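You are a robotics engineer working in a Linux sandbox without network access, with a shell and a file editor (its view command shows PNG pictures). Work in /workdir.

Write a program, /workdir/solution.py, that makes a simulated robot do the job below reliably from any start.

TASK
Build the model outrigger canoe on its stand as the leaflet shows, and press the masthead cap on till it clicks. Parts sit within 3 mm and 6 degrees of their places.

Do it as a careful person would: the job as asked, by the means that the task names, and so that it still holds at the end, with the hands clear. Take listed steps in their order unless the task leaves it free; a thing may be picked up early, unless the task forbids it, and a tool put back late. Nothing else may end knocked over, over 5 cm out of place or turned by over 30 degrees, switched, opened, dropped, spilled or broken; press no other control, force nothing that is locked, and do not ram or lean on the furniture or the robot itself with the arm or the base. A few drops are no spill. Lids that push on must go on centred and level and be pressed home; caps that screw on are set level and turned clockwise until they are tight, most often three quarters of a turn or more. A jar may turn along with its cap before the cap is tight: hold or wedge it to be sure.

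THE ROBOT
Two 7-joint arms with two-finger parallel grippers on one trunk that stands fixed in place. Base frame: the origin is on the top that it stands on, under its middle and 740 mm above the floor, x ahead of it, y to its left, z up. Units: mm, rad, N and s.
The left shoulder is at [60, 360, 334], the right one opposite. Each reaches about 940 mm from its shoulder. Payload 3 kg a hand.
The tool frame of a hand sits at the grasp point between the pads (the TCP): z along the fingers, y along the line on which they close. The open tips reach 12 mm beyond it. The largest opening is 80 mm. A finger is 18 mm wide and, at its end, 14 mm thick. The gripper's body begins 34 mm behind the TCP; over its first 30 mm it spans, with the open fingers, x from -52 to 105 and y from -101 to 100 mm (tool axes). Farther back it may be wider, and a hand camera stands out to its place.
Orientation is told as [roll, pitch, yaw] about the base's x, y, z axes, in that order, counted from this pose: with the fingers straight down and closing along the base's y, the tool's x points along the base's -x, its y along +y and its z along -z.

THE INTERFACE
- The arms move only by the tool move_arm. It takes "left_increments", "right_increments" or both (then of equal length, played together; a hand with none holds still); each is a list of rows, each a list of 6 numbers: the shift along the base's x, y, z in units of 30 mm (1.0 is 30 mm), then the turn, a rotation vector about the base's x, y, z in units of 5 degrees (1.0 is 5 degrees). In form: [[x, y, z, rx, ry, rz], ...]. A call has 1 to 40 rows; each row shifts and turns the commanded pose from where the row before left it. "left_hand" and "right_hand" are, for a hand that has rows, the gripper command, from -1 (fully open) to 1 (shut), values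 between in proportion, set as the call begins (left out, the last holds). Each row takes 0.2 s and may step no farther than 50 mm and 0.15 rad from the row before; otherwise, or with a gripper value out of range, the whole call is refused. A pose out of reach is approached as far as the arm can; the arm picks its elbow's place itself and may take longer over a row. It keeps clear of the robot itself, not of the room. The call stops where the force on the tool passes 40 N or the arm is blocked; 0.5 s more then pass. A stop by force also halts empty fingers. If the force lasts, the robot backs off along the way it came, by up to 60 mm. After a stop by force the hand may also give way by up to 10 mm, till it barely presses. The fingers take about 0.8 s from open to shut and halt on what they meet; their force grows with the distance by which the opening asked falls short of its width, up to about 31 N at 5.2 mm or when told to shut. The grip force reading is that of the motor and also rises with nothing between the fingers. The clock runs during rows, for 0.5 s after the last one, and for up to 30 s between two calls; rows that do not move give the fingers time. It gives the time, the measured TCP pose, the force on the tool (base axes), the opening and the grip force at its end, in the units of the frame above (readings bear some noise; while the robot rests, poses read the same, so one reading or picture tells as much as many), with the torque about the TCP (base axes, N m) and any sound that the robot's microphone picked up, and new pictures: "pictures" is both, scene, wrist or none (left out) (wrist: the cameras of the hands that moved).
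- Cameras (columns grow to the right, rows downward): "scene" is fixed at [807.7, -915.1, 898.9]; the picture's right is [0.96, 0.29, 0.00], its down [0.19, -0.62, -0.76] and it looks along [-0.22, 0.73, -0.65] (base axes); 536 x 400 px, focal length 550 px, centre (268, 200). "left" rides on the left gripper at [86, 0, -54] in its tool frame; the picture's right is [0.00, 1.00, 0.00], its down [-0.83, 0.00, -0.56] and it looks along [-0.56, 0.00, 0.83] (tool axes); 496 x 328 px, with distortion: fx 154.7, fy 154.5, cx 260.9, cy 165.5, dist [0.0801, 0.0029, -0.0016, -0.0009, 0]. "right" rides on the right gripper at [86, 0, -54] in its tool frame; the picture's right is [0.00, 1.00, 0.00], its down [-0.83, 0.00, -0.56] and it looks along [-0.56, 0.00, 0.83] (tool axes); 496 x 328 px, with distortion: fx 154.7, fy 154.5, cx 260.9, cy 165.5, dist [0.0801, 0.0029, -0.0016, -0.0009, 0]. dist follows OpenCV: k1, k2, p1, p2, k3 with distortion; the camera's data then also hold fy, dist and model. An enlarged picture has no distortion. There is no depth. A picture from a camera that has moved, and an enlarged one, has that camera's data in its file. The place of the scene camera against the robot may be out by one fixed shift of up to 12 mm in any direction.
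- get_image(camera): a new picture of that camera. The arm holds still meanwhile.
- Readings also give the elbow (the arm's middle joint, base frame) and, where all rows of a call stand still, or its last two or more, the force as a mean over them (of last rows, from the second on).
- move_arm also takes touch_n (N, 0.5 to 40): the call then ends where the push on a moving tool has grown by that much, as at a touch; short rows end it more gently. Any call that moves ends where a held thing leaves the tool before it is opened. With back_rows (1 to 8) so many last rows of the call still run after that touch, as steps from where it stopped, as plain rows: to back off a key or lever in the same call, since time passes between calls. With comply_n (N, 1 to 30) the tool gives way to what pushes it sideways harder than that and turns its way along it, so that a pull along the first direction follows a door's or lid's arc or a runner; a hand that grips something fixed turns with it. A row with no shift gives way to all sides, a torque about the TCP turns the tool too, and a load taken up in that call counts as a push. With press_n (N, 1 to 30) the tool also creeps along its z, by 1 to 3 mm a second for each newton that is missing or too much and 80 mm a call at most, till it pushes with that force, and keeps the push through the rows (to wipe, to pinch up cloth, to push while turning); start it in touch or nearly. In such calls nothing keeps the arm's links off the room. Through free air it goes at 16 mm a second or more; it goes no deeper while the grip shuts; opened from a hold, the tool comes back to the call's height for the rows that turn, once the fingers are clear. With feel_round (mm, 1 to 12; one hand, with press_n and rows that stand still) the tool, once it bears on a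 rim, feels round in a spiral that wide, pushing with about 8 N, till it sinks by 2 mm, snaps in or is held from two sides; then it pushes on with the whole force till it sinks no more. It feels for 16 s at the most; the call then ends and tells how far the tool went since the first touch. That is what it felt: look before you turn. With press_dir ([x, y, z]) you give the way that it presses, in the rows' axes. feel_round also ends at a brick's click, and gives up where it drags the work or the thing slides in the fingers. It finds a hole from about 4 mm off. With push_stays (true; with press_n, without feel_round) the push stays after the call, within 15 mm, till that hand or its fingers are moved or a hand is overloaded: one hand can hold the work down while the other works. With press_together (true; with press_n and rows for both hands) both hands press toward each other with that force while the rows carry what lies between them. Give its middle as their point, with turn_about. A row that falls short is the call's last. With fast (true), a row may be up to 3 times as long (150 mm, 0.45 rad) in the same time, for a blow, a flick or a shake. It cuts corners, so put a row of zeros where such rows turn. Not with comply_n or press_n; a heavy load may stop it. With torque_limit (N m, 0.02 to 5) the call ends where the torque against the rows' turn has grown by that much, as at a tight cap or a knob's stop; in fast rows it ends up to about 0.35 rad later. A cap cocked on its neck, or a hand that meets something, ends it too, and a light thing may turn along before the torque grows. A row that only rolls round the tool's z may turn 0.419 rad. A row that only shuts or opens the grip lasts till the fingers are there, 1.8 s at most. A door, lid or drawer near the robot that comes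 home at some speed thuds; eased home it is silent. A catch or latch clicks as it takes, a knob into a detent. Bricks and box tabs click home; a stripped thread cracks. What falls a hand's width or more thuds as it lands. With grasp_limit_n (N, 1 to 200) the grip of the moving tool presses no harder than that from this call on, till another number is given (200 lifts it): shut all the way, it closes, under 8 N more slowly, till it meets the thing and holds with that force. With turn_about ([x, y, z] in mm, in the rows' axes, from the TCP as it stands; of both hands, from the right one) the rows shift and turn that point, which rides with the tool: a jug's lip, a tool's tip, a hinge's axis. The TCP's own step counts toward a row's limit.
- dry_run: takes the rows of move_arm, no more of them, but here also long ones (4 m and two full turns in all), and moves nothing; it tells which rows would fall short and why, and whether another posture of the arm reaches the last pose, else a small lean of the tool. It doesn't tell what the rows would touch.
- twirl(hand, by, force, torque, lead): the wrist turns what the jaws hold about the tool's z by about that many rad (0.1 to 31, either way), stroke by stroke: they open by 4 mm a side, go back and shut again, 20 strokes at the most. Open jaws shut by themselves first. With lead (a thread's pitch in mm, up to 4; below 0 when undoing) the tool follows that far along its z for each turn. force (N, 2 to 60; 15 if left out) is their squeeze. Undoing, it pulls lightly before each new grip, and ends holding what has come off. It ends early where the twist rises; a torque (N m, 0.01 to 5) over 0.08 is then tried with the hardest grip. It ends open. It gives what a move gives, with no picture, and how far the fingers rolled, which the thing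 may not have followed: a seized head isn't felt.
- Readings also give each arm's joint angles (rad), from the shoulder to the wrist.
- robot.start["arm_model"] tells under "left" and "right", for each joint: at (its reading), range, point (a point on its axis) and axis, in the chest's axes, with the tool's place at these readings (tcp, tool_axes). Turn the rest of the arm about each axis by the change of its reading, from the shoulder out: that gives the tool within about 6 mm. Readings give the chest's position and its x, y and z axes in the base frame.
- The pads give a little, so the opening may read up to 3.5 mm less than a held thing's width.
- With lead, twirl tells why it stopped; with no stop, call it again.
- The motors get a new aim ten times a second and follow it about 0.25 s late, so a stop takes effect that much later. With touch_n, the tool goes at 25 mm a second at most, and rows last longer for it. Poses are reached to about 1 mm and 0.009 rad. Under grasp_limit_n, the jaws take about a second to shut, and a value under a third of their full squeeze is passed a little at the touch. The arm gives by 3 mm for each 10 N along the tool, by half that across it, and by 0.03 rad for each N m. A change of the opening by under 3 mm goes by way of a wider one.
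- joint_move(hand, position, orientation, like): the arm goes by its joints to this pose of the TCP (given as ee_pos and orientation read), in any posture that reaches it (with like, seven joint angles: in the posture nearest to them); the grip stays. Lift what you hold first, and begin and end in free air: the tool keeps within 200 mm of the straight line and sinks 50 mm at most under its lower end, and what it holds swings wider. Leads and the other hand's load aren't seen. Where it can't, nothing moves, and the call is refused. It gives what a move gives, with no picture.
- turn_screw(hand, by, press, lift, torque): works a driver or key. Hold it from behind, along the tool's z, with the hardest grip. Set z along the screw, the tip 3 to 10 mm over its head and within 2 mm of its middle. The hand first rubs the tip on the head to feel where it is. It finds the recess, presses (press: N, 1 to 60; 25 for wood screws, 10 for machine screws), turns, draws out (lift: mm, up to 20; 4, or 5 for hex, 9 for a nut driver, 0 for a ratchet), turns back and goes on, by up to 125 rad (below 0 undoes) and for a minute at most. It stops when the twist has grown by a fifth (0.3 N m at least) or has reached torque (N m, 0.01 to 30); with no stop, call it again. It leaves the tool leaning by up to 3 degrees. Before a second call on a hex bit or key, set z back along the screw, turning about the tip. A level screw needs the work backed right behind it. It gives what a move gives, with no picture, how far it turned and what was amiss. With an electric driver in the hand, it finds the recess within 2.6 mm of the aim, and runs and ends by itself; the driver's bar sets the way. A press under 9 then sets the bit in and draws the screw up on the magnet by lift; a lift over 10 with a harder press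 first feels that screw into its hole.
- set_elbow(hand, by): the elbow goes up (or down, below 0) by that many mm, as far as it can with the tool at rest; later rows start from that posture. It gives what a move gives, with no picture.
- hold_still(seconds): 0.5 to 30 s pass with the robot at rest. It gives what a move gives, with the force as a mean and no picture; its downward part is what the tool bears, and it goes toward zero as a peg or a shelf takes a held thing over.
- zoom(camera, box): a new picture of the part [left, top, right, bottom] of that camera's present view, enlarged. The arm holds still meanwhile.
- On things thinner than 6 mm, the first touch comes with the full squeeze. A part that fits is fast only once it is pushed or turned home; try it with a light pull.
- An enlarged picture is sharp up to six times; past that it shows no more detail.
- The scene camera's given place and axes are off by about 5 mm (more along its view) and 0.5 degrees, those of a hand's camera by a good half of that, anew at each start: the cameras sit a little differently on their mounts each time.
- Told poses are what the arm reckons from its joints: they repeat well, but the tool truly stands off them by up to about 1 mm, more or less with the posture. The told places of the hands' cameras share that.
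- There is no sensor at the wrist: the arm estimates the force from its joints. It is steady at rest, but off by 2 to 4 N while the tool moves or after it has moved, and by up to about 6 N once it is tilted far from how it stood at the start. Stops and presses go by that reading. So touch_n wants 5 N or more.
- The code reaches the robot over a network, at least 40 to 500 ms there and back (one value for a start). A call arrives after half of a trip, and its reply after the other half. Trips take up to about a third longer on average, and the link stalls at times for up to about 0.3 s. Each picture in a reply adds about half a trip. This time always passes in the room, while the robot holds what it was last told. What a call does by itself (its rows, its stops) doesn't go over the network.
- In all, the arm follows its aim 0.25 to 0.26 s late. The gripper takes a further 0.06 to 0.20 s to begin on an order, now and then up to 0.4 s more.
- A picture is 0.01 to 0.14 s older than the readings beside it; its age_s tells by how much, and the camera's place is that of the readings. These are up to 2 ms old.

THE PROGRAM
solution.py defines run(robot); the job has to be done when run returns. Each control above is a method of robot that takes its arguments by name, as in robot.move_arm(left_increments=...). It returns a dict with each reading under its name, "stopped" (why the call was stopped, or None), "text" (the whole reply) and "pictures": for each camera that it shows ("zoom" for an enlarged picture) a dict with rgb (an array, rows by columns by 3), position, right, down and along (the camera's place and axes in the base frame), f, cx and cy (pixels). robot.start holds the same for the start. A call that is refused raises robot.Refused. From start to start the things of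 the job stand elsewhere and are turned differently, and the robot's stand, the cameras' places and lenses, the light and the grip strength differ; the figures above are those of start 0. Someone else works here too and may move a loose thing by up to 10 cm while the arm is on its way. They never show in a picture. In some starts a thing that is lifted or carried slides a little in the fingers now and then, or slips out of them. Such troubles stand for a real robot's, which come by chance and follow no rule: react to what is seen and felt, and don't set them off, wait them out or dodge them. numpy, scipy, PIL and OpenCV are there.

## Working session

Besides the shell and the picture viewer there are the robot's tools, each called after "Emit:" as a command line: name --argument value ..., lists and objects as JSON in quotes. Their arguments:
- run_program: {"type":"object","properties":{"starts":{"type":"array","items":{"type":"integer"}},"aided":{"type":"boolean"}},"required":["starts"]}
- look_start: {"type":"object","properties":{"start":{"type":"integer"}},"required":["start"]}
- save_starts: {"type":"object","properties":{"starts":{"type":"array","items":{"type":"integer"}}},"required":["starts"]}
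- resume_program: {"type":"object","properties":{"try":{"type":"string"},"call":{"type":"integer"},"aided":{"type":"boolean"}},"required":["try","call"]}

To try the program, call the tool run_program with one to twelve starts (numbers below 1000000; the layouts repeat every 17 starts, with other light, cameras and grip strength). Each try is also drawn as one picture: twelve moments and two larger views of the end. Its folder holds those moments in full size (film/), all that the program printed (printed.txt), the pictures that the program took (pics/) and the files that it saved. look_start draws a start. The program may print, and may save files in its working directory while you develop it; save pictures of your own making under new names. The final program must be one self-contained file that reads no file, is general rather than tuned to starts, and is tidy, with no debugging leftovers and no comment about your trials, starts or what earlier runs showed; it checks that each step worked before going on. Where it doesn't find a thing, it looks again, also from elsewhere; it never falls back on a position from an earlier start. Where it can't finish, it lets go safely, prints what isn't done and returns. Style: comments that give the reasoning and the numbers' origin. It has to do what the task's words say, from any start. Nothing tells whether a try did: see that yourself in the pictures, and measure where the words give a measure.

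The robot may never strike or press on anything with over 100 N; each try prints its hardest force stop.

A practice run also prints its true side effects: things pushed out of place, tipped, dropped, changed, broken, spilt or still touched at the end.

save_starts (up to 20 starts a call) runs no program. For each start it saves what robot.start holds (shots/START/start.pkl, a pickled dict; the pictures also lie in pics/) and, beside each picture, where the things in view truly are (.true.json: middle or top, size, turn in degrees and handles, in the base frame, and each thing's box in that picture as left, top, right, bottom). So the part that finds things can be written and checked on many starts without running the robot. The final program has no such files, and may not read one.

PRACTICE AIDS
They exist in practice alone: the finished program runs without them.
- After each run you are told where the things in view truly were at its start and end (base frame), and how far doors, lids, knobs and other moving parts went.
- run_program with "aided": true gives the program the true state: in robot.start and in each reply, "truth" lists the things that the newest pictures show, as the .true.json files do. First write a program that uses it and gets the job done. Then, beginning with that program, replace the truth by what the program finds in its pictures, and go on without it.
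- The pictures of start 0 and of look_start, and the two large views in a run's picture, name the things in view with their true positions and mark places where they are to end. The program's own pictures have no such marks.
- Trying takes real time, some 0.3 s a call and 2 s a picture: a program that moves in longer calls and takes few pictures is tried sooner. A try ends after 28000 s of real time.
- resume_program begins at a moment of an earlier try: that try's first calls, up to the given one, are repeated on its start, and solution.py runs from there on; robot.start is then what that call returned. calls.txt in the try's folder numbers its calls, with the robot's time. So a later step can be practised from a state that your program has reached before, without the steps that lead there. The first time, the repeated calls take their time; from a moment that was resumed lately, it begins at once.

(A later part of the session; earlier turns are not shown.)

```bash
cd /workdir && cat src/70_build.py
```

```text
# ----------------------------------------------------------------------------------------------
# Building.
# ----------------------------------------------------------------------------------------------

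LIMIT_MM, LIMIT_DEGREES = 2.5, 4.5      # the task's 3 mm and 6 degrees, less the error in measuring


class Place:
    """Where a part belongs: on the parts in some other places, or on the stand.

    Its play lets it rock and twist there, and its weight makes it sag (all in degrees)."""

    def __init__(self, kind, bearers, position, yaw=0, rock=0.05, twist=0.5, sag=(0, 0, 0)):
        self.kind, self.bearers, self.on_bearer = kind, bearers, upright(position, yaw)
        self.play, self.sag = (0.5, 0.5, 0.25, rock, rock, twist), pose(rotation=turn(sag))
        self.on_stand = bearers[0].on_stand @ self.on_bearer if bearers else self.on_bearer
        self.part, self.tries = None, 0


def leaflet_places():
    """The places in the leaflet's order. Its first step is the stand, which is set up already."""
    hull = Place(HULL, [], (0, 0, 0))
    floats = [Place(FLOAT, [], (0, y, 0), rock=0.3) for y in (-80, 80)]
    booms = [Place(BOOM, [hull, *floats], (x, 0, DECK), 90) for x in (60, -60)]
    seat = Place(SEAT, [hull], (-99, 0, DECK), twist=1.5)
    block = Place(BLOCK, [hull], (8, 0, DECK), twist=1)
    rudder = Place(RUDDER, [hull], (-153, 0, DECK), rock=1.5, twist=2.5, sag=(0, -2, 0))
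    tiller = Place(TILLER, [rudder], (0, 0, 20), rock=1, twist=2.5, sag=(0, 3, 0))
    mast = Place(MAST, [block], (0, 0, 0), rock=1.5, sag=(-1, -1.3, 0))
    sail = Place(SAIL, [mast], (0, 0, 135), rock=1.5, twist=2.5, sag=SAIL_SAG)
    cap = Place(CAP, [mast], (0, 0, 162 - CAP.depth), rock=1)
    return [hull, *floats, *booms, seat, block, rudder, tiller, mast, sail, cap]


class Builder(Bench):
    TRIES = 8       # for each place

    def __init__(self, robot):
        super().__init__(robot)
        self.places = leaflet_places()
        self.carry = None

    # Knowing the model.

    def model(self):
        return [place.part for place in self.places if place.part]

    def loose(self):
        return [part for part in self.parts if part not in self.model()]

    def to_come(self, raised=0):
        """The finished model as it will stand, or so many mm higher."""
        return [Thing("", place.kind.shape, shifted(self.stand.pose @ place.on_stand, raised * Z))
                for place in self.places]

    def stack(self, place):
        """The part in a place, and all that it bears."""
        return [place.part] + [part for rider in self.places if rider.part and rider.bearers[:1] == [place]
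                               for part in self.stack(rider)]

    def goal(self, place):
        """The pose of a seated part, from where its bearers are seen to be."""
        if not place.bearers:
            return self.stand.pose @ place.on_bearer
        first, *floats = [bearer.part for bearer in place.bearers]
        base = first.kind.twin_of(first.pose, self.stand.pose)
        goal = base @ place.on_bearer
        if floats:      # a boom has to meet their pins too: share out the misfit
            pins = [goal[:3, 3]] + [apply(FLOAT.twin_of(part.pose, base), place.on_bearer[:3, 3])
                                    for part in floats]
            goal = pose(np.average(pins, 0, (2, 1, 1)),
                        swing(goal[:3, 0], pins[2] - pins[1]) @ goal[:3, :3])
        return goal

    def fit_model(self, views, centre):
        """The arms are true to about 1 mm only, so the model is measured anew from each posture."""
        firm = [self.stand] + [part for part in self.model() if part.kind not in (MAST, SAIL, CAP)]
        fit = Fit(firm, views, self.others(), (1.2, 1.2, 0.5, 0.05, 0.05, 0.3), pose(centre))
        log("model", fit.score, fit.count, fit.change)
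        if fit.score < GLIMPSED:
            fit.undo()

    def fit_seated(self, place, views):
        """Measures a part within the play that it has in its place."""
        fit = Fit(self.stack(place), views, self.others(), place.play, place.part.pose)
        log("seated", place.part.name, fit.score, fit.count, fit.change)
        if fit.score < GLIMPSED:
            fit.undo()

    def fit_bearers(self, place, views):
        self.fit_model(views, self.goal(place)[:3, 3])
        for bearer in place.bearers:
            self.fit_seated(bearer, views)

    def has_clicked(self):
        """The cap snaps as it takes, and pops if it comes loose again."""
        return [sound for sound in self.sounds if sound in ("snap", "click", "pop")][-1:] not in ([], ["pop"])

    def sits_well(self, part, place):
        mm, degrees = part.offset_from(self.goal(place) @ place.sag)
        log("sits", part.name, mm, degrees, difference(part.kind.twin_of(self.goal(place), part.pose), part.pose))
        return mm < LIMIT_MM and degrees < LIMIT_DEGREES and (part.kind is not CAP or self.has_clicked())

    def accept(self, part, place):
        """Counts a part that has just been located as built in, if it sits well in the place."""
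        if part.offset_from(self.goal(place))[0] > 40:
            return False
        self.fit_bearers(place, part.views)
        if not self.sits_well(part, place):
            return False
        place.part, part.pose = part, part.kind.twin_of(self.goal(place) @ place.sag, part.pose)
        self.fit_seated(place, part.views)
        return True

    def review(self):
        """Looks the model over from two sides, and gives the places whose parts look amiss."""
        views = [arm.look(around(part.corners, 30)) for arm in self.go_round(self.stand)
                 for part in self.model() if part.kind in (HULL, BLOCK, RUDDER, SAIL, CAP)]
        self.fit_model(views, self.stand.middle)
        amiss = []
        for place in filter(lambda place: place.part, self.places):
            self.fit_seated(place, views)
            part, before = place.part, place.part.pose
            score = choose(part, [before], Evidence(views, self.others(part)), 1)
            log("review", part.name, score)
            if score < GLIMPSED or not self.sits_well(part, place):
                amiss.append(place)
            part.pose = before
        dump("review", self.stand, views, self)
        return amiss

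    # Putting a part in.

    def plan(self, part, goals, obstacles=None):
        """The last step in boldness is kept for when things turn out otherwise than planned."""
        for boldness in range(2 if part.has_lacked_room else 1):
            for arm in self.by_nearness(part.middle):
                plan = Plan(arm, arm.chains[boldness], part, goals, obstacles or self.others(part))
                if plan.found:
                    return plan
        return None

    def take(self, part, plan):
        self.carry = Carry(self, part, plan)
        self.carry.grip()
        return self.carry

    def look_at_place(self, carry, place):
        """The part in the hand hides its own place, so the hand steps aside, to either side."""
        arm, hover, views = carry.arm, carry.arm.aim, []
        keys = apply(self.goal(place), place.kind.keys + place.kind.depth * Z)
        region = around(keys, {HULL: 110, FLOAT: 50}.get(place.kind, 32))
        relief, skin = carry.relief(), laden_skin(carry.part.shape, carry.held)
        stops, rise = [], 0
        for side in (28, -28):
            aside = shifted(hover, side * unit(hover[:3, 1] * (1, 1, 0)))
            need = -relief.room(apply(np.array(line(hover, aside, 7)), skin), 4).min()
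            if need < 20:
                stops, rise = stops + [aside], max(rise, need)
        for stop in [shifted(aside, rise * Z) for aside in stops] + [hover]:
            path = line(arm.aim, shifted(hover, rise * Z), 14) + line(shifted(hover, rise * Z), stop, 14)
            if carry.check(arm.move(path)):
                raise Trouble(f"the {carry.part.name} met something over its place")
            arm.settle()
            carry.check()
            views.append(arm.look(region, carry.part))
        held, carry.part.pose = carry.part.pose, None       # each view knows where it was then
        self.fit_bearers(place, views)
        dump("mate", place.bearers[0].part if place.bearers else self.stand, views, self)
        carry.part.pose = held

    def press_home(self, carry, goal, may_feel):
        """Lowers the part into its seat from where it is. Tells whether it got there."""
        arm, part = carry.arm, carry.part
        seat, way = carry.tool_for(goal), goal[:3, 2]

        def height():
            return (arm.tool - seat)[:3, 3] @ way

        # Aiming 3 mm too deep presses it home with about 7 N.
        carry.move_to(shifted(arm.aim, -(height() + 3) * way), 1.5, touch_n=TOUCH)
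        log("down", (arm.tool - seat)[:3, 3], arm.force)
        if may_feel and height() > 2:
            carry.check(arm.move([arm.aim] * 3, press_n=TOUCH, press_dir=(-way).tolist(), feel_round=4))
            log("felt", (arm.tool - seat)[:3, 3], arm.force)
        if part.kind is CAP:
            # Each further mm adds about 2 N. Pressing on hard after the click would spring the cap.
            for _ in range(10):
                if not self.has_clicked() and abs(height()) < 4:
                    carry.move_to(shifted(arm.aim, -way), 1)
                    log("cap", (arm.tool - seat)[:3, 3], arm.force)
            return self.has_clicked()
        carry.look_at_part()
        keys = part.kind.keys
        proud = (apply(part.kind.twin_of(part.pose, goal), keys) - apply(goal, keys)) @ way
        log("proud", proud, part.offset_from(goal))
        return proud.max() < 2

    def insert(self, carry, place):
        depth, on_mast = place.kind.depth, place.kind in (SAIL, CAP)
        carry.bring_over(self.goal(place), depth + HOVER)
        for attempt in range(5):
            self.look_at_place(carry, place)
            carry.look_at_part()
            goal = self.goal(place)
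            seat, way = carry.tool_for(goal), goal[:3, 2]
            if attempt and on_mast:
                # The mast rocks away from a part that feels round on it. So each further try aims
                # off to another side, by about as much as the masthead's chamfer takes up.
                seat = shifted(seat, 1.2 * turn(90 * attempt * Z) @ X)
            carry.check(carry.arm.ease_to(shifted(seat, (depth + 2) * way), 9 * way, touch_n=TOUCH))
            if self.press_home(carry, goal, attempt and not on_mast):
                return
            carry.move_to(shifted(carry.arm.tool, (seat - carry.arm.tool)[:3, 3] @ way * way
                                  + (depth + HOVER) * way), 4)
        raise Trouble(f"the {carry.part.name} does not go into its place")

    def put_in(self, part, places):
        twins = part.kind.twins
        plan = self.plan(part, np.concatenate([self.goal(place) @ twins for place in places]))
        if not plan or (plan.cost > AWKWARD and not part.was_lifted and not part.has_lacked_room):
            self.lay_aside(part)
            part.has_lacked_room = True
            raise Trouble(f"no grip on the {part.name} suited its place, so it was laid down anew")
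        place = places[plan.goal_index // len(twins)]
        carry = self.take(part, plan)
        carry.lift()
        self.insert(carry, place)
        carry.let_go()
        return place

    def is_started(self, part, place):
        """Whether a part is on its pegs or in its hole, if not yet home or not yet straight."""
        goal = self.goal(place)
        off = difference(goal, part.kind.twin_of(part.pose, goal))
        return (np.hypot(*off[:2]) < 3 and off[2] < part.kind.depth - 2 and np.hypot(*off[3:5]) < 12
                and (abs(off[5]) < 12 or part.kind is SAIL))

    def set_right(self, part, place):
        """Straightens a part and presses it home. Pulling it off might take its bearers along."""
        goal = self.goal(place)
        goal = shifted(goal, (part.kind.twin_of(part.pose, goal) - goal)[:3, 3] * (1, 1, 0))
        # The fingers slide down past the cap, which is no wider than the sail's collar under it.
        plan = self.plan(part, goal @ part.kind.twins, self.others(part, self.places[-1].part))
        if not plan:
            part.has_lacked_room = True
            raise Trouble(f"the hand has no room to set the {part.name} right")
        plan.goal = plan.origin
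        carry = self.take(part, plan)
        seat = carry.tool_for(goal)
        carry.move_to(shifted(seat, (carry.arm.tool - seat)[2, 3] * Z), 1.5, touch_n=TOUCH)
        if not self.press_home(carry, goal, True):
            carry.lift()
            self.insert(carry, place)
        carry.let_go()

    def free_spots(self, part):
        """Three places on the bare board with room for the part and, round it, for the hand."""
        heights = Relief(self.others(part) + self.to_come()).heights
        bare, low = (cv2.distanceTransform(np.uint8(free), cv2.DIST_L2, 3)
                     for free in (np.abs(heights - BOARD_TOP) < 2, heights < 45))
        worth = np.minimum(bare, part.shape.radius + 25) + np.minimum(low, 130) / 5
        for _ in range(3):
            x, y = np.unravel_index(worth.argmax(), worth.shape)
            worth[x - 80:x + 80, y - 80:y + 80] = 0
            yield (*(Relief.CORNER + (x, y)), BOARD_TOP)

    def lay_aside(self, part):
        """Lays a part down in the open, as near to upright as the hand can turn it in one go."""
        spots = [upright(spot, yaw) for spot in self.free_spots(part) for yaw in range(0, 360, 30)]
        for rest in part.kind.rests:
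            plan = self.plan(part, spots @ part.shape.resting(rest))
            if plan:
                carry = self.take(part, plan)
                carry.lift()
                carry.bring_over(plan.goal, HOVER + 4)
                carry.set_down(carry.tool_for(plan.goal))
                return
        part.has_lacked_room = True
        raise Trouble(f"the hand has no room to grip the {part.name}")

    def fill(self, part, places):
        """Gets a part into one of some places, and sees that it sits well there."""
        self.locate(part)
        place = min(places, key=lambda place: part.offset_from(self.goal(place)))
        if self.accept(part, place):
            return
        if self.is_started(part, place):
            self.set_right(part, place)
        else:
            place = self.put_in(part, places)
        if part.kind is SAIL:       # let go, it sags on the mast and draws the mast over as far again
            mast = pose(place.bearers[0].part.pose[:3, 3], self.stand.pose[:3, :3]) @ place.sag
            place.bearers[0].part.pose, part.pose = mast, mast @ place.on_bearer @ place.sag
        self.locate(part)
        if not self.accept(part, place):
            raise Trouble(f"the {part.name} does not sit as it should")

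    # The whole job.

    def clear_ground(self):
        """Moves the parts that the growing model would put out of reach, while they can be had."""
        for part in self.parts:
            if part.pose is not None and not part.is_measured:      # the holders are out of the way
                turn_at = [place.kind for place in self.places].index(part.kind)
                # The pose is only a guess so far; the 25 mm are to be on the safe side.
                obstacles = [self.board, self.stand] + self.to_come(25)[:turn_at]
                if not self.plan(part, part.kind.squared(part.pose) @ part.kind.twins, obstacles):
                    log("in the way", part.name)
                    for _ in range(3):
                        with reported():
                            self.locate(part)
                            self.lay_aside(part)
                            break
                        self.free_hands()

    def clear_places(self, places):
        """Lays aside other parts that have come to lie where these places are."""
        taken = Relief([Thing("", place.kind.shape, self.goal(place)) for place in places])

        def is_in_the_way(part):
            return taken.under(apply(part.pose, part.shape.skin(160)[0]), 2).any()

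        for part in self.loose():
            if part.kind is not places[0].kind and part.pose is not None and is_in_the_way(part):
                self.locate(part)
                if is_in_the_way(part):
                    self.lay_aside(part)

    def free_hands(self):
        """Puts back what a hand still holds or, failing that, sets it down right where it is."""
        for way_out in (Carry.put_back, Carry.put_down):
            if self.carry and self.carry.held is not None:
                with reported():
                    way_out(self.carry)

    def reopen(self, places):
        """Marks places as still to be done, unless other parts rest on them."""
        for place in reversed(places):
            if not any(rider.part and place in rider.bearers for rider in self.places):
                place.part = None

    def work_on(self, place):
        places = [p for p in self.places if p.kind is place.kind and not p.part]
        parts = [part for part in self.loose() if part.kind is place.kind]
        # One of two equal parts may lie in the other's way; but what has been lifted is seen through.
        part = next((p for p in parts if p.was_lifted), parts[place.tries // 2 % len(parts)])
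        log("=====", part.name, max(arm.reply["clock"] for arm in self.arms), usage())
        try:
            self.clear_places(places)
            self.fill(part, places)
        except Trouble as trouble:
            print(trouble)
            log("TROUBLE", trouble)
            place.tries += 1
            self.free_hands()
            if isinstance(trouble, Dropped):
                self.locate(self.carry.part)
            if isinstance(trouble, Dropped) or place.tries % 3 == 0:     # more may have moved
                self.reopen(self.review() if self.model() else [])
                self.take_stock(self.loose())

    def build(self):
        """Gives the places that are not done."""
        for _ in range(3):
            while todo := [place for place in self.places if not place.part]:
                if todo[0].tries >= self.TRIES:
                    return todo
                with reported():
                    self.work_on(todo[0])
            amiss = self.review()
            self.reopen(amiss)
            if all(place.part for place in amiss):
                break
        return amiss


def run(robot):
    builder = Builder(robot)
    undone = builder.places
    with reported():
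        builder.survey()
        builder.clear_ground()
        undone = builder.build()
    for arm in builder.arms:
        with reported():
            builder.park(arm)
    if undone:
        print("Not done, or not seen to be right:", ", ".join(place.kind.name for place in undone))
    else:
        print("The canoe is built and its cap has clicked.")
    log("END", [place.kind.name for place in undone], builder.sounds, usage())
```

```bash
cd /workdir && cat src/22_parts.py src/35_search.py src/40_room.py
```

```text
# ----------------------------------------------------------------------------------------------
# Parts: how each can be gripped, how it can lie, and how it goes into the model.
# ----------------------------------------------------------------------------------------------

PAD_SIDE = 18.0     # the pads are square
PAD_MIDDLE = 3.0    # so far beyond the TCP, since the tips reach 12 mm beyond it


def turns_about(*axes, centre=(0, 0, 0)):
    """No turn at all, and half turns about these axes."""
    return [np.eye(4)] + [nudge(pose(centre), np.r_[0, 0, 0, 180 * axis]) for axis in axes]


ROUND = [upright((0, 0, 0), yaw) for yaw in range(0, 360, 15)]


# A site for a grip: the closing axis and the box between the pads, both turned by yaw, and a cost
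# for sites that hold less firmly.
Site = collections.namedtuple("Site", "axis corners cost yaw", defaults=(0, 0))


def box_sites(x, y, z):
    """Across either pair of sides or, where the hand has no room for that, from corner to corner."""
    return [Site(X, box(x, y, z)), Site(Y, box(x, y, z)),
            Site(X, box(np.hypot(x, y) - 0.5, 2, z), 1.5, np.degrees(np.arctan2(y, x)))]


class Kind:
    """What equal parts have in common.

    paint   the colour to look for
    twins   the turns after which the part is the same as before
    sites   where it can be gripped
    keys    the points that have to meet a peg, hole or slot
    depth   how far it goes down from there to its seat
    homes   its places in the holders of the board, in the board's frame
    blind   the side from which the hand's camera sees it, or its place, badly, scaled by the cost"""

    def __init__(self, name, shape, paint, twins, sites, keys, depth, homes=(), blind=(0, 0, 0)):
        self.name, self.shape, self.paint, self.twins = name, shape, paint, np.array(twins)
        self.sites, self.keys, self.depth, self.homes = sites, np.array(keys, float), depth, homes
        self.blind, self.is_round = blind, twins is ROUND
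        self.lift = max(20, depth) + 4      # frees it from its seat and from the deepest holder

    def twin_of(self, where, near):
        """Of the poses in which a part is the same as at where, the one turned most like near."""
        if self.is_round:
            return pose(where[:3, 3], swing(near[:3, 2], where[:3, 2]) @ near[:3, :3])
        return max(where @ self.twins, key=lambda p: np.sum(p[:3, :3] * near[:3, :3]))

    def squared(self, where):
        """The same pose; but a round part is spun about its axis till its own y is level."""
        if not self.is_round:
            return where
        is_lying = 20 < angle(where[:3, 2], Z) < 160
        heading = np.degrees(np.arctan2(where[1, 2], where[0, 2])) if is_lying else 0
        return self.twin_of(where, upright((0, 0, 0), heading))

    def grips(self):
        """Tool poses in the part's frame, with the widths between the pads and their costs."""
        ticks = (np.arange(9) - 4) * PAD_SIDE / 9
        pad = np.array([(x, 0, z) for x in ticks for z in ticks])
        poses, widths, costs = [], [], []
        for axis, corners, extra, yaw in self.sites:
            frame, middle, size = upright((0, 0, 0), yaw), corners.mean(0), np.ptp(corners, axis=0)
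            # A pad may overhang a small face, so that the fingertips keep off what lies below.
            spans = [[0] if closing else np.linspace(-s / 2, s / 2, 9) if s > 40
                     else np.arange(-s / 2 - 4, s / 2 + 5.1, 1.5 if s < 25 else 4)
                     for closing, s in zip(axis, size)]
            spots = np.array(list(itertools.product(*spans)))
            lever = np.linalg.norm((apply(frame, middle + spots) - self.shape.centre_of_mass)[:, :2], axis=1)
            for side, pitch in itertools.product((axis, -axis), np.arange(0, 360, 7.5)):
                axes = turn(pitch * axis) @ np.array([np.cross(side, -Z), side, -Z]).T
                blindness = max(0.0, axes[:, 0] @ self.blind)       # the camera is on the tool's x side
                inside = np.clip((size / 2 - np.abs(spots[:, None] + pad @ axes.T)) / 2 + 0.5, 0, 1)
                area = inside.prod(2).mean(1) * PAD_SIDE ** 2
                share = area / np.minimum(size, PAD_SIDE)[axis == 0].prod()
                for k in np.flatnonzero(share > 0.35):
                    poses.append(frame @ pose(middle + spots[k] - PAD_MIDDLE * axes[:, 2], axes))
                    widths.append(size @ axis)
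                    costs.append(extra + blindness + 3 * (1 - min(share[k], 1)) ** 2 + lever[k] / 60)
        return np.array(poses), np.array(widths), np.array(costs)

    def rests(self):
        """The rotations in which it lies still on level ground, the most upright one first."""
        hull = Solid(self.paint, self.shape.corners)
        normals, centre = hull.planes[:, :3], self.shape.centre_of_mass
        heights = -(normals @ centre + hull.planes[:, 3])
        # Nothing stays balanced with its weight higher up than the hull has on its keel.
        stable = (hull.outside(centre + heights[:, None] * normals) < 1e-3) & (heights < 33)
        downs = []
        for down in normals[stable][np.argsort(heights[stable].round(1) + normals[stable, 2] / 50)]:
            if all(angle(self.twins[:, :3, :3] @ down, other).min() > 20 for other in downs):
                downs.append(down)
        return [self.squared(pose(rotation=swing(down, -Z)))[:3, :3]
                for down in sorted(downs, key=lambda down: down[2])]


HULL = Kind("hull", hull_shape(), TEAK, turns_about(),
            [Site(Y, box(90, 46, (35, DECK))), Site(X, box((-10.6, 26.6), 4, (45, 53.5)), 1.5)],
            [(-40, 0, 0), (40, 0, 0)], 8, [upright((-120, -60, BOARD_TOP), 90)])
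FLOAT = Kind("float", float_shape(), BLUE, turns_about(Z),
             [Site(Y, box(90, 20, (8, 16.7))), Site(X, box((55, 65), 4, (18, DECK)), 0.7),
              Site(Y, box((58, 62), 10, (18, DECK)), 1)],
             [(-25, 0, 0), (25, 0, 0)], 8, [upright((65, y, BOARD_TOP)) for y in (225, 280)])
BOOM = Kind("boom", boom_shape(), PINE, turns_about(Z, X, Y, centre=4.5 * Z),
            [Site(Y, box(90, 14, (0, 9))), Site(Z, box(90, 14, (0, 9)))],
            [(-80, 0, 0), (80, 0, 0)], 13, [upright((70, y, 19)) for y in (-255, -305)])
SEAT = Kind("seat", seat_shape(), YELLOW, turns_about(Z, X, Y, centre=4.5 * Z),
            box_sites(32, 34, (0, 9)), [(-9, 0, 0), (9, 0, 0)], 9)
BLOCK = Kind("mast block", block_shape(), DARK, turns_about(Z, X, Y, centre=9 * Z),
             box_sites(48, 32, (0, 18)), [(-16, 0, 0), (16, 0, 0)], 12)
RUDDER = Kind("rudder", rudder_shape(), RED, turns_about(),
              [Site(Y, box((-18, 6), 12, (2, 20))), Site(X, box((-18, 6), 12, (5, 20)), 0.7)],
              [(-3, 0, -13), (3, 0, -13)], 13, [upright((-130, -260, 48), 90)], blind=X)
TILLER = Kind("tiller", tiller_shape(), DARK, turns_about(),
              [Site(Y, box(22, 13, (0, 13))), Site(X, box((-11, 48), 6, (1, 7)), 0.7)],
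              [(-3, 0, 0), (3, 0, 0)], 18, [upright((130, -178, 19), 90)], blind=-1.5 * X)
MAST = Kind("mast", mast_shape(), PINE, ROUND, [Site(Y, box(4, 9.4, (101, 135)))],
            [(0, 0, 0)], 18, [upright((70, 332, BOARD_TOP))])
SAIL_SAG = (-2.2, -3.3, 0)      # its collar has play, so it hangs out of level on post and mast
SAIL = Kind("sail", sail_shape(), CREAM, turns_about(),
            [Site(X, box(18, 16, (0, 16)), 0.5), Site(Y, box(8, (-8, 14), (4, 12)), 0.5)],
            [(0, 0, 0)], 27, [upright((-115, 245, 112.5), 90) @ pose(rotation=turn(SAIL_SAG))],
            blind=9 * Y)
CAP = Kind("cap", cap_shape(), RED, ROUND, [Site(Y, box(4, 15, (0, 13)))], [(0, 0, 0)], 11)


class Part(Thing):
    def __init__(self, kind):
        super().__init__(kind.name, kind.shape)
        self.kind = kind
        self.views = []             # the close pictures that its pose was taken from
        self.is_measured = False    # whether that pose is more than a guess from colours
        self.misses = []            # the tool poses from which it could not be picked up
        self.was_lifted = self.has_lacked_room = False

    def offset_from(self, where):
        """How far the part is from a pose, in mm and in degrees."""
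        off = difference(self.kind.twin_of(where, self.pose), self.pose)
        return np.linalg.norm(off[:3]), np.linalg.norm(off[3:])


# ----------------------------------------------------------------------------------------------
# Finding things whose place is not known.
# ----------------------------------------------------------------------------------------------

def from_above(view, image, points):
    """What an image of a view shows at points, and whether the view takes them in."""
    pixels, depth = view.project(points)
    return lookup(image, pixels), view.shows(pixels) & (depth > 20)


def cover(view, solids, grow=0):
    """A mask of the pixels that (pose, solid) pairs take up."""
    mask = np.zeros(view.size[::-1], np.uint8)
    for where, solid in solids:
        pixels, depth = view.project(apply(where, solid.points))
        if depth.max() > 20:
            cv2.fillConvexPoly(mask, cv2.convexHull(np.rint(pixels).astype(np.int32)), 1)
    return cv2.dilate(mask, np.ones((2 * grow + 1,) * 2, np.uint8)) > 0


def find_board(views):
    """A rough pose of the board: a grey oblong on brown wood, with the dark stand to one side."""
    cell = 6
    ticks = np.arange(-120, 121) * cell
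    grid = np.stack(np.meshgrid(ticks + 500, ticks, BOARD_TOP, indexing="ij"), -1)[:, :, 0]
    total, count = 0.0, 1e-3
    for view in views:
        hidden = cover(view, [(hand.pose, s) for hand in view.hands for s in hand.shape.solids], 3)
        image = np.dstack([tones(cv2.blur(view.rgb, (3, 3))), hidden])
        seen, inside = from_above(view, image.astype(np.float32), grid)
        weight = (inside * (1 - seen[..., 3]))[..., None]
        total, count = total + weight * seen[..., :3], count + weight
    mosaic = np.where(count > 0.5, total / count, total.sum((0, 1)) / count.sum())

    rim = np.stack(np.meshgrid(ticks[88:-88], ticks[54:-54], 0, indexing="ij"), -1)[:, :, 0]
    eye, things = 1e5 * Z, [Thing("", BOARD, np.eye(4)), Thing("", STAND, STAND_ON_BOARD)]
    paints = cast(things, eye, unit(rim.reshape(-1, 3) - eye))[1]
    template = np.float32([PAINTS.get(p, PAINTS[TEAK])[:3] for p in paints]).reshape(rim.shape)

    matches, trust = [], np.float32([1, 1, 0.5])    # shade changes brightness more than hue
    for yaw in range(0, 360, 3):
        spin = cv2.getRotationMatrix2D((120, 120), -yaw, 1)
        turned = cv2.warpAffine(np.float32(mosaic), spin, (241, 241), borderMode=cv2.BORDER_REPLICATE)
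        likeness = cv2.matchTemplate(turned * trust, template * trust, cv2.TM_CCOEFF_NORMED)
        best = np.unravel_index(likeness.argmax(), likeness.shape)
        offset = (best - (np.array(likeness.shape) - 1) / 2) * cell
        matches.append((likeness.max(), upright((500, 0, 0), yaw) @ pose((*offset, 0))))
    return max(matches, key=lambda match: match[0])[1]


class Evidence:
    """Where the views show paints that the things already known do not account for."""

    UNSURE = 0.25       # the worth of a place that a view does not show

    def __init__(self, views, known):
        self.views, self.known = views, known

    @functools.lru_cache(maxsize=48)
    def image(self, view, paint):
        solids = [(t.pose, s) for t in self.known + view.hands for s in t.shape.solids]
        # The drawings on the leaflet have every paint, and the table has that of the hull.
        explained = cover(view, [(where, s) for where, s in solids
                                 if s.paint in (paint, ROBOT) or s is LEAFLET.solids[0]], 3)
        if paint == TEAK:
            explained |= ~cover(view, solids)
        hidden = cover(view, [(where, s) for where, s in solids if s.paint != GREY])
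        likeness = np.maximum(view.likeness(paint), self.UNSURE * hidden)
        return np.uint8(255 * np.where(explained, self.UNSURE, likeness) + 0.5)

    def at(self, view, paint, points):
        seen, inside = from_above(view, self.image(view, paint), points)
        return np.where(inside, seen / 255 - self.UNSURE, 0), inside

    def spots(self, kind, relief, middle, reach, count):
        """The places within reach of middle where most of the kind's paint shows."""
        ticks = [np.arange(m - r, m + r, 3) for m, r in zip(middle, reach)]
        grid = np.stack(np.meshgrid(*ticks, 0, indexing="ij"), -1)[:, :, 0]
        grid[..., 2] = relief.under(grid, -8) + 10
        seen, inside = np.sum([self.at(view, kind.paint, grid) for view in self.views], 0)
        worth = cv2.GaussianBlur(seen / (inside + 1), (0, 0), 1 + kind.shape.radius / 50)
        for _ in range(count):
            spot = grid[np.unravel_index(worth.argmax(), worth.shape)]
            worth[np.linalg.norm(grid - spot, axis=2) < 10 + kind.shape.radius] = -1
            yield spot - 10 * Z

    def worth(self, shape, poses):
        """For each pose, how much of the right colours the shape covers in the views, less the wrong."""
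        points, normals, paints = shape.skin(160)
        placed = apply(poses, points)
        facing = normals @ np.swapaxes(poses[:, :3, :3], 1, 2)
        total, count = np.zeros(len(poses)), len(points) / 2
        for view in self.showing(placed[0]):
            area = (unit(view.eye - placed) * facing).sum(2).clip(0)
            for paint in np.unique(paints):
                seen, inside = self.at(view, paint, placed[:, paints == paint])
                total += (seen * area[:, paints == paint]).sum(1)
                count += inside.sum(1).mean()
        return 4 * total / count    # on average a body shows a quarter of its surface

    def showing(self, points):
        """The views that take in most of these points, the sharpest one last."""
        views = [v for v in self.views if v.shows(v.project(points)[0]).mean() > 0.3]
        return sorted(views, key=lambda v: v.f / v.project(points)[1].mean())

    def climb(self, shape, poses, spread):
        """Goes from the best of some poses to ever better ones. Gives the best with its worth."""
        random = np.random.default_rng(0)
        for share in (1, 0.6, 0.35, 0.2, 0.1):
            best = poses[np.argsort(-self.worth(shape, poses))[:8]]
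            poses = np.vstack([best, strewn(shape, best, random.normal(size=(160, 6)) * spread * share)])
        worth = self.worth(shape, poses)
        return worth.max(), poses[worth.argmax()]


def strewn(shape, poses, steps):
    """For each step, one of the poses, shifted and turned about the shape's middle (base axes)."""
    poses = np.resize(poses, (len(steps), 4, 4))
    middles = poses[:, :3, 3] + poses[:, :3, :3] @ shape.middle + steps[:, :3]
    poses[:, :3, :3] = turn(steps[:, 3:]) @ poses[:, :3, :3]
    poses[:, :3, 3] = middles - poses[:, :3, :3] @ shape.middle
    return poses


def ways_to_lie(kind, spot, evidence, may_lean=False):
    """Likely poses of a part near a spot, each with the worth of its colours, the best first."""
    shape, reach, matches = kind.shape, 4 + kind.shape.radius / 4, []
    anyhow = np.random.default_rng(0).uniform(-1, 1, (500, 6)) * (reach, reach, 0, 0, 0, 180)
    spread = (reach / 3, reach / 3, 8 * may_lean, 12 * may_lean, 12 * may_lean, 12)
    for rest in kind.rests:
        _, laid = evidence.climb(shape, strewn(shape, pose(spot) @ shape.resting(rest), anyhow), spread)
        # Colour alone hardly tells one end from another.
        for turned in strewn(shape, laid, np.outer((0, 90, 180, 270), np.r_[0, 0, 0, Z])):
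            matches.append(evidence.climb(shape, turned[None], spread))
    found = []
    for worth, where in sorted(matches, key=lambda match: -match[0]):
        if all(np.abs(difference(kind.twin_of(other, where), where)).max() > 6 for _, other in found):
            found.append((worth, where))
    return found


def slack(shape, mm):
    """The spread of a pose by which a shape's outline is about mm off: most along its length."""
    half = np.ptp(shape.corners, axis=0) / 2
    return mm * np.r_[np.maximum(1, half / 60), np.minimum(np.degrees((half @ half - half ** 2) ** -0.5), 4)]


def choose(thing, guesses, evidence, mm):
    """Fits a thing from each guess, leaves it at the best, and gives that fit's score."""
    results = []
    for guess in guesses:
        thing.pose = guess
        views = evidence.showing(thing.corners)[-4:]
        if views:
            fit = Fit([thing], views, evidence.known, slack(thing.shape, mm))
            colour = evidence.worth(thing.shape, thing.pose[None])[0]
            # Of two poses that are borne out alike, the one that explains more edges is right.
            results.append((fit.score + colour / 3 + np.log(fit.count + 1) / 8, fit.score, thing.pose))
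            log("  guess", thing.name, thing.middle, thing.pose[:3, 2], fit.score, fit.count, colour)
    if not results:
        return 0.0
    _, score, thing.pose = max(results, key=lambda result: result[0])
    return score


# ----------------------------------------------------------------------------------------------
# Keeping clear. The scene is a map of heights, so from any free pose the way straight up is free.
# ----------------------------------------------------------------------------------------------

# Margins in mm. Things are located to about 0.5 mm and the arm is true to about 1 mm at rest;
# on its way it cuts corners, and it picks its own posture, so its links are foreseen only roughly.
FINGER_MARGIN, PALM_MARGIN, TRAVEL_MARGIN, LINK_MARGIN = 1, 3, 12, 32


def box_skin(spans, spacing):
    ticks = [np.linspace(low, high, int(np.ceil((high - low) / spacing)) + 1) for low, high in spans]
    points = np.array(list(itertools.product(*ticks)))
    return points[((points == points[0]) | (points == points[-1])).any(1)]


# The hand behind its fingers, measured in pictures from the other hand (tool frame).
PALM_BOXES = [((-52, -28), (-17, 17), (-83, -45)),                                      # plug box
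              ((75, 110), (-12, 12), (-84, -50)),                                       # camera
              *[((-half, half), (-103, 103), z) for half, z in                          # tapered body
                [(19, (-42, -34)), (22, (-56, -42)), (26, (-75, -56)), (31, (-110, -75))]],
              ((30, 85), (-8, 8), (-96, -66)),                                          # bracket
              ((-45, 45), (-102, 88), (-150, -108))]                                    # flange
PALM_SKIN = np.vstack([box_skin(spans, 8) for spans in PALM_BOXES])
HAND_SKIN = np.vstack([box_skin(spans, 20)       # for travel, whatever the opening
                       for spans in PALM_BOXES + [((-10, 10), (-66, 66), (-36, 12))]])


@functools.lru_cache(maxsize=None)
def finger_skin(gap):
    return np.vstack([box_skin(spans, 3.7) for spans in finger_boxes(gap)])


@functools.lru_cache(maxsize=40)
def footprint(shape, pose_bytes):
    """The top of each solid of a shape on a 1 mm grid, with the grid's lowest corner."""
    where, patches = np.frombuffer(pose_bytes).reshape(4, 4), []
    for solid in shape.solids:
        points = apply(where, solid.points)[:, :2]
        low, high = np.floor(points.min(0)).astype(int), np.ceil(points.max(0)).astype(int)
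        x, y = np.ogrid[low[0]:high[0] + 1, low[1]:high[1] + 1]
        top, bottom = np.inf, -np.inf
        for a, b, c, d in solid.planes @ inverse(where) + (0, 0, 1e-7, 0):
            level = -(a * x + b * y + d) / c
            top, bottom = (np.minimum(top, level), bottom) if c > 0 else (top, np.maximum(bottom, level))
        patches.append((low, np.where(top >= bottom, top, 0).astype(np.float32)))
    return patches


class Relief:
    CORNER, SIZE = np.array([-200, -900]), (1300, 1800)     # covers all that the arms can reach

    def __init__(self, things):
        self.heights, self.padded = np.zeros(self.SIZE, np.float32), {}
        for thing in things:
            for low, patch in footprint(thing.shape, thing.pose.tobytes()):
                x, y = low - self.CORNER
                area = self.heights[x:x + patch.shape[0], y:y + patch.shape[1]]
                if area.shape == patch.shape:
                    np.maximum(area, patch, out=area)

    def under(self, points, margin):
        """The highest ground within margin of points; with a margin below zero, the lowest."""
        if margin not in self.padded:
            window = np.ones((2 * abs(margin) + 1,) * 2, np.uint8)
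            self.padded[margin] = (cv2.dilate if margin > 0 else cv2.erode)(self.heights, window)
        x, y = (np.clip(points[..., k] - self.CORNER[k] + 0.5, 0, self.SIZE[k] - 1).astype(int)
                for k in (0, 1))
        return self.padded[margin][x, y]

    def room(self, points, margin):
        """How far points could sink and still keep the margin (below zero: they are too low)."""
        return (points[..., 2] - self.under(points, margin)).min(-1) - margin
```

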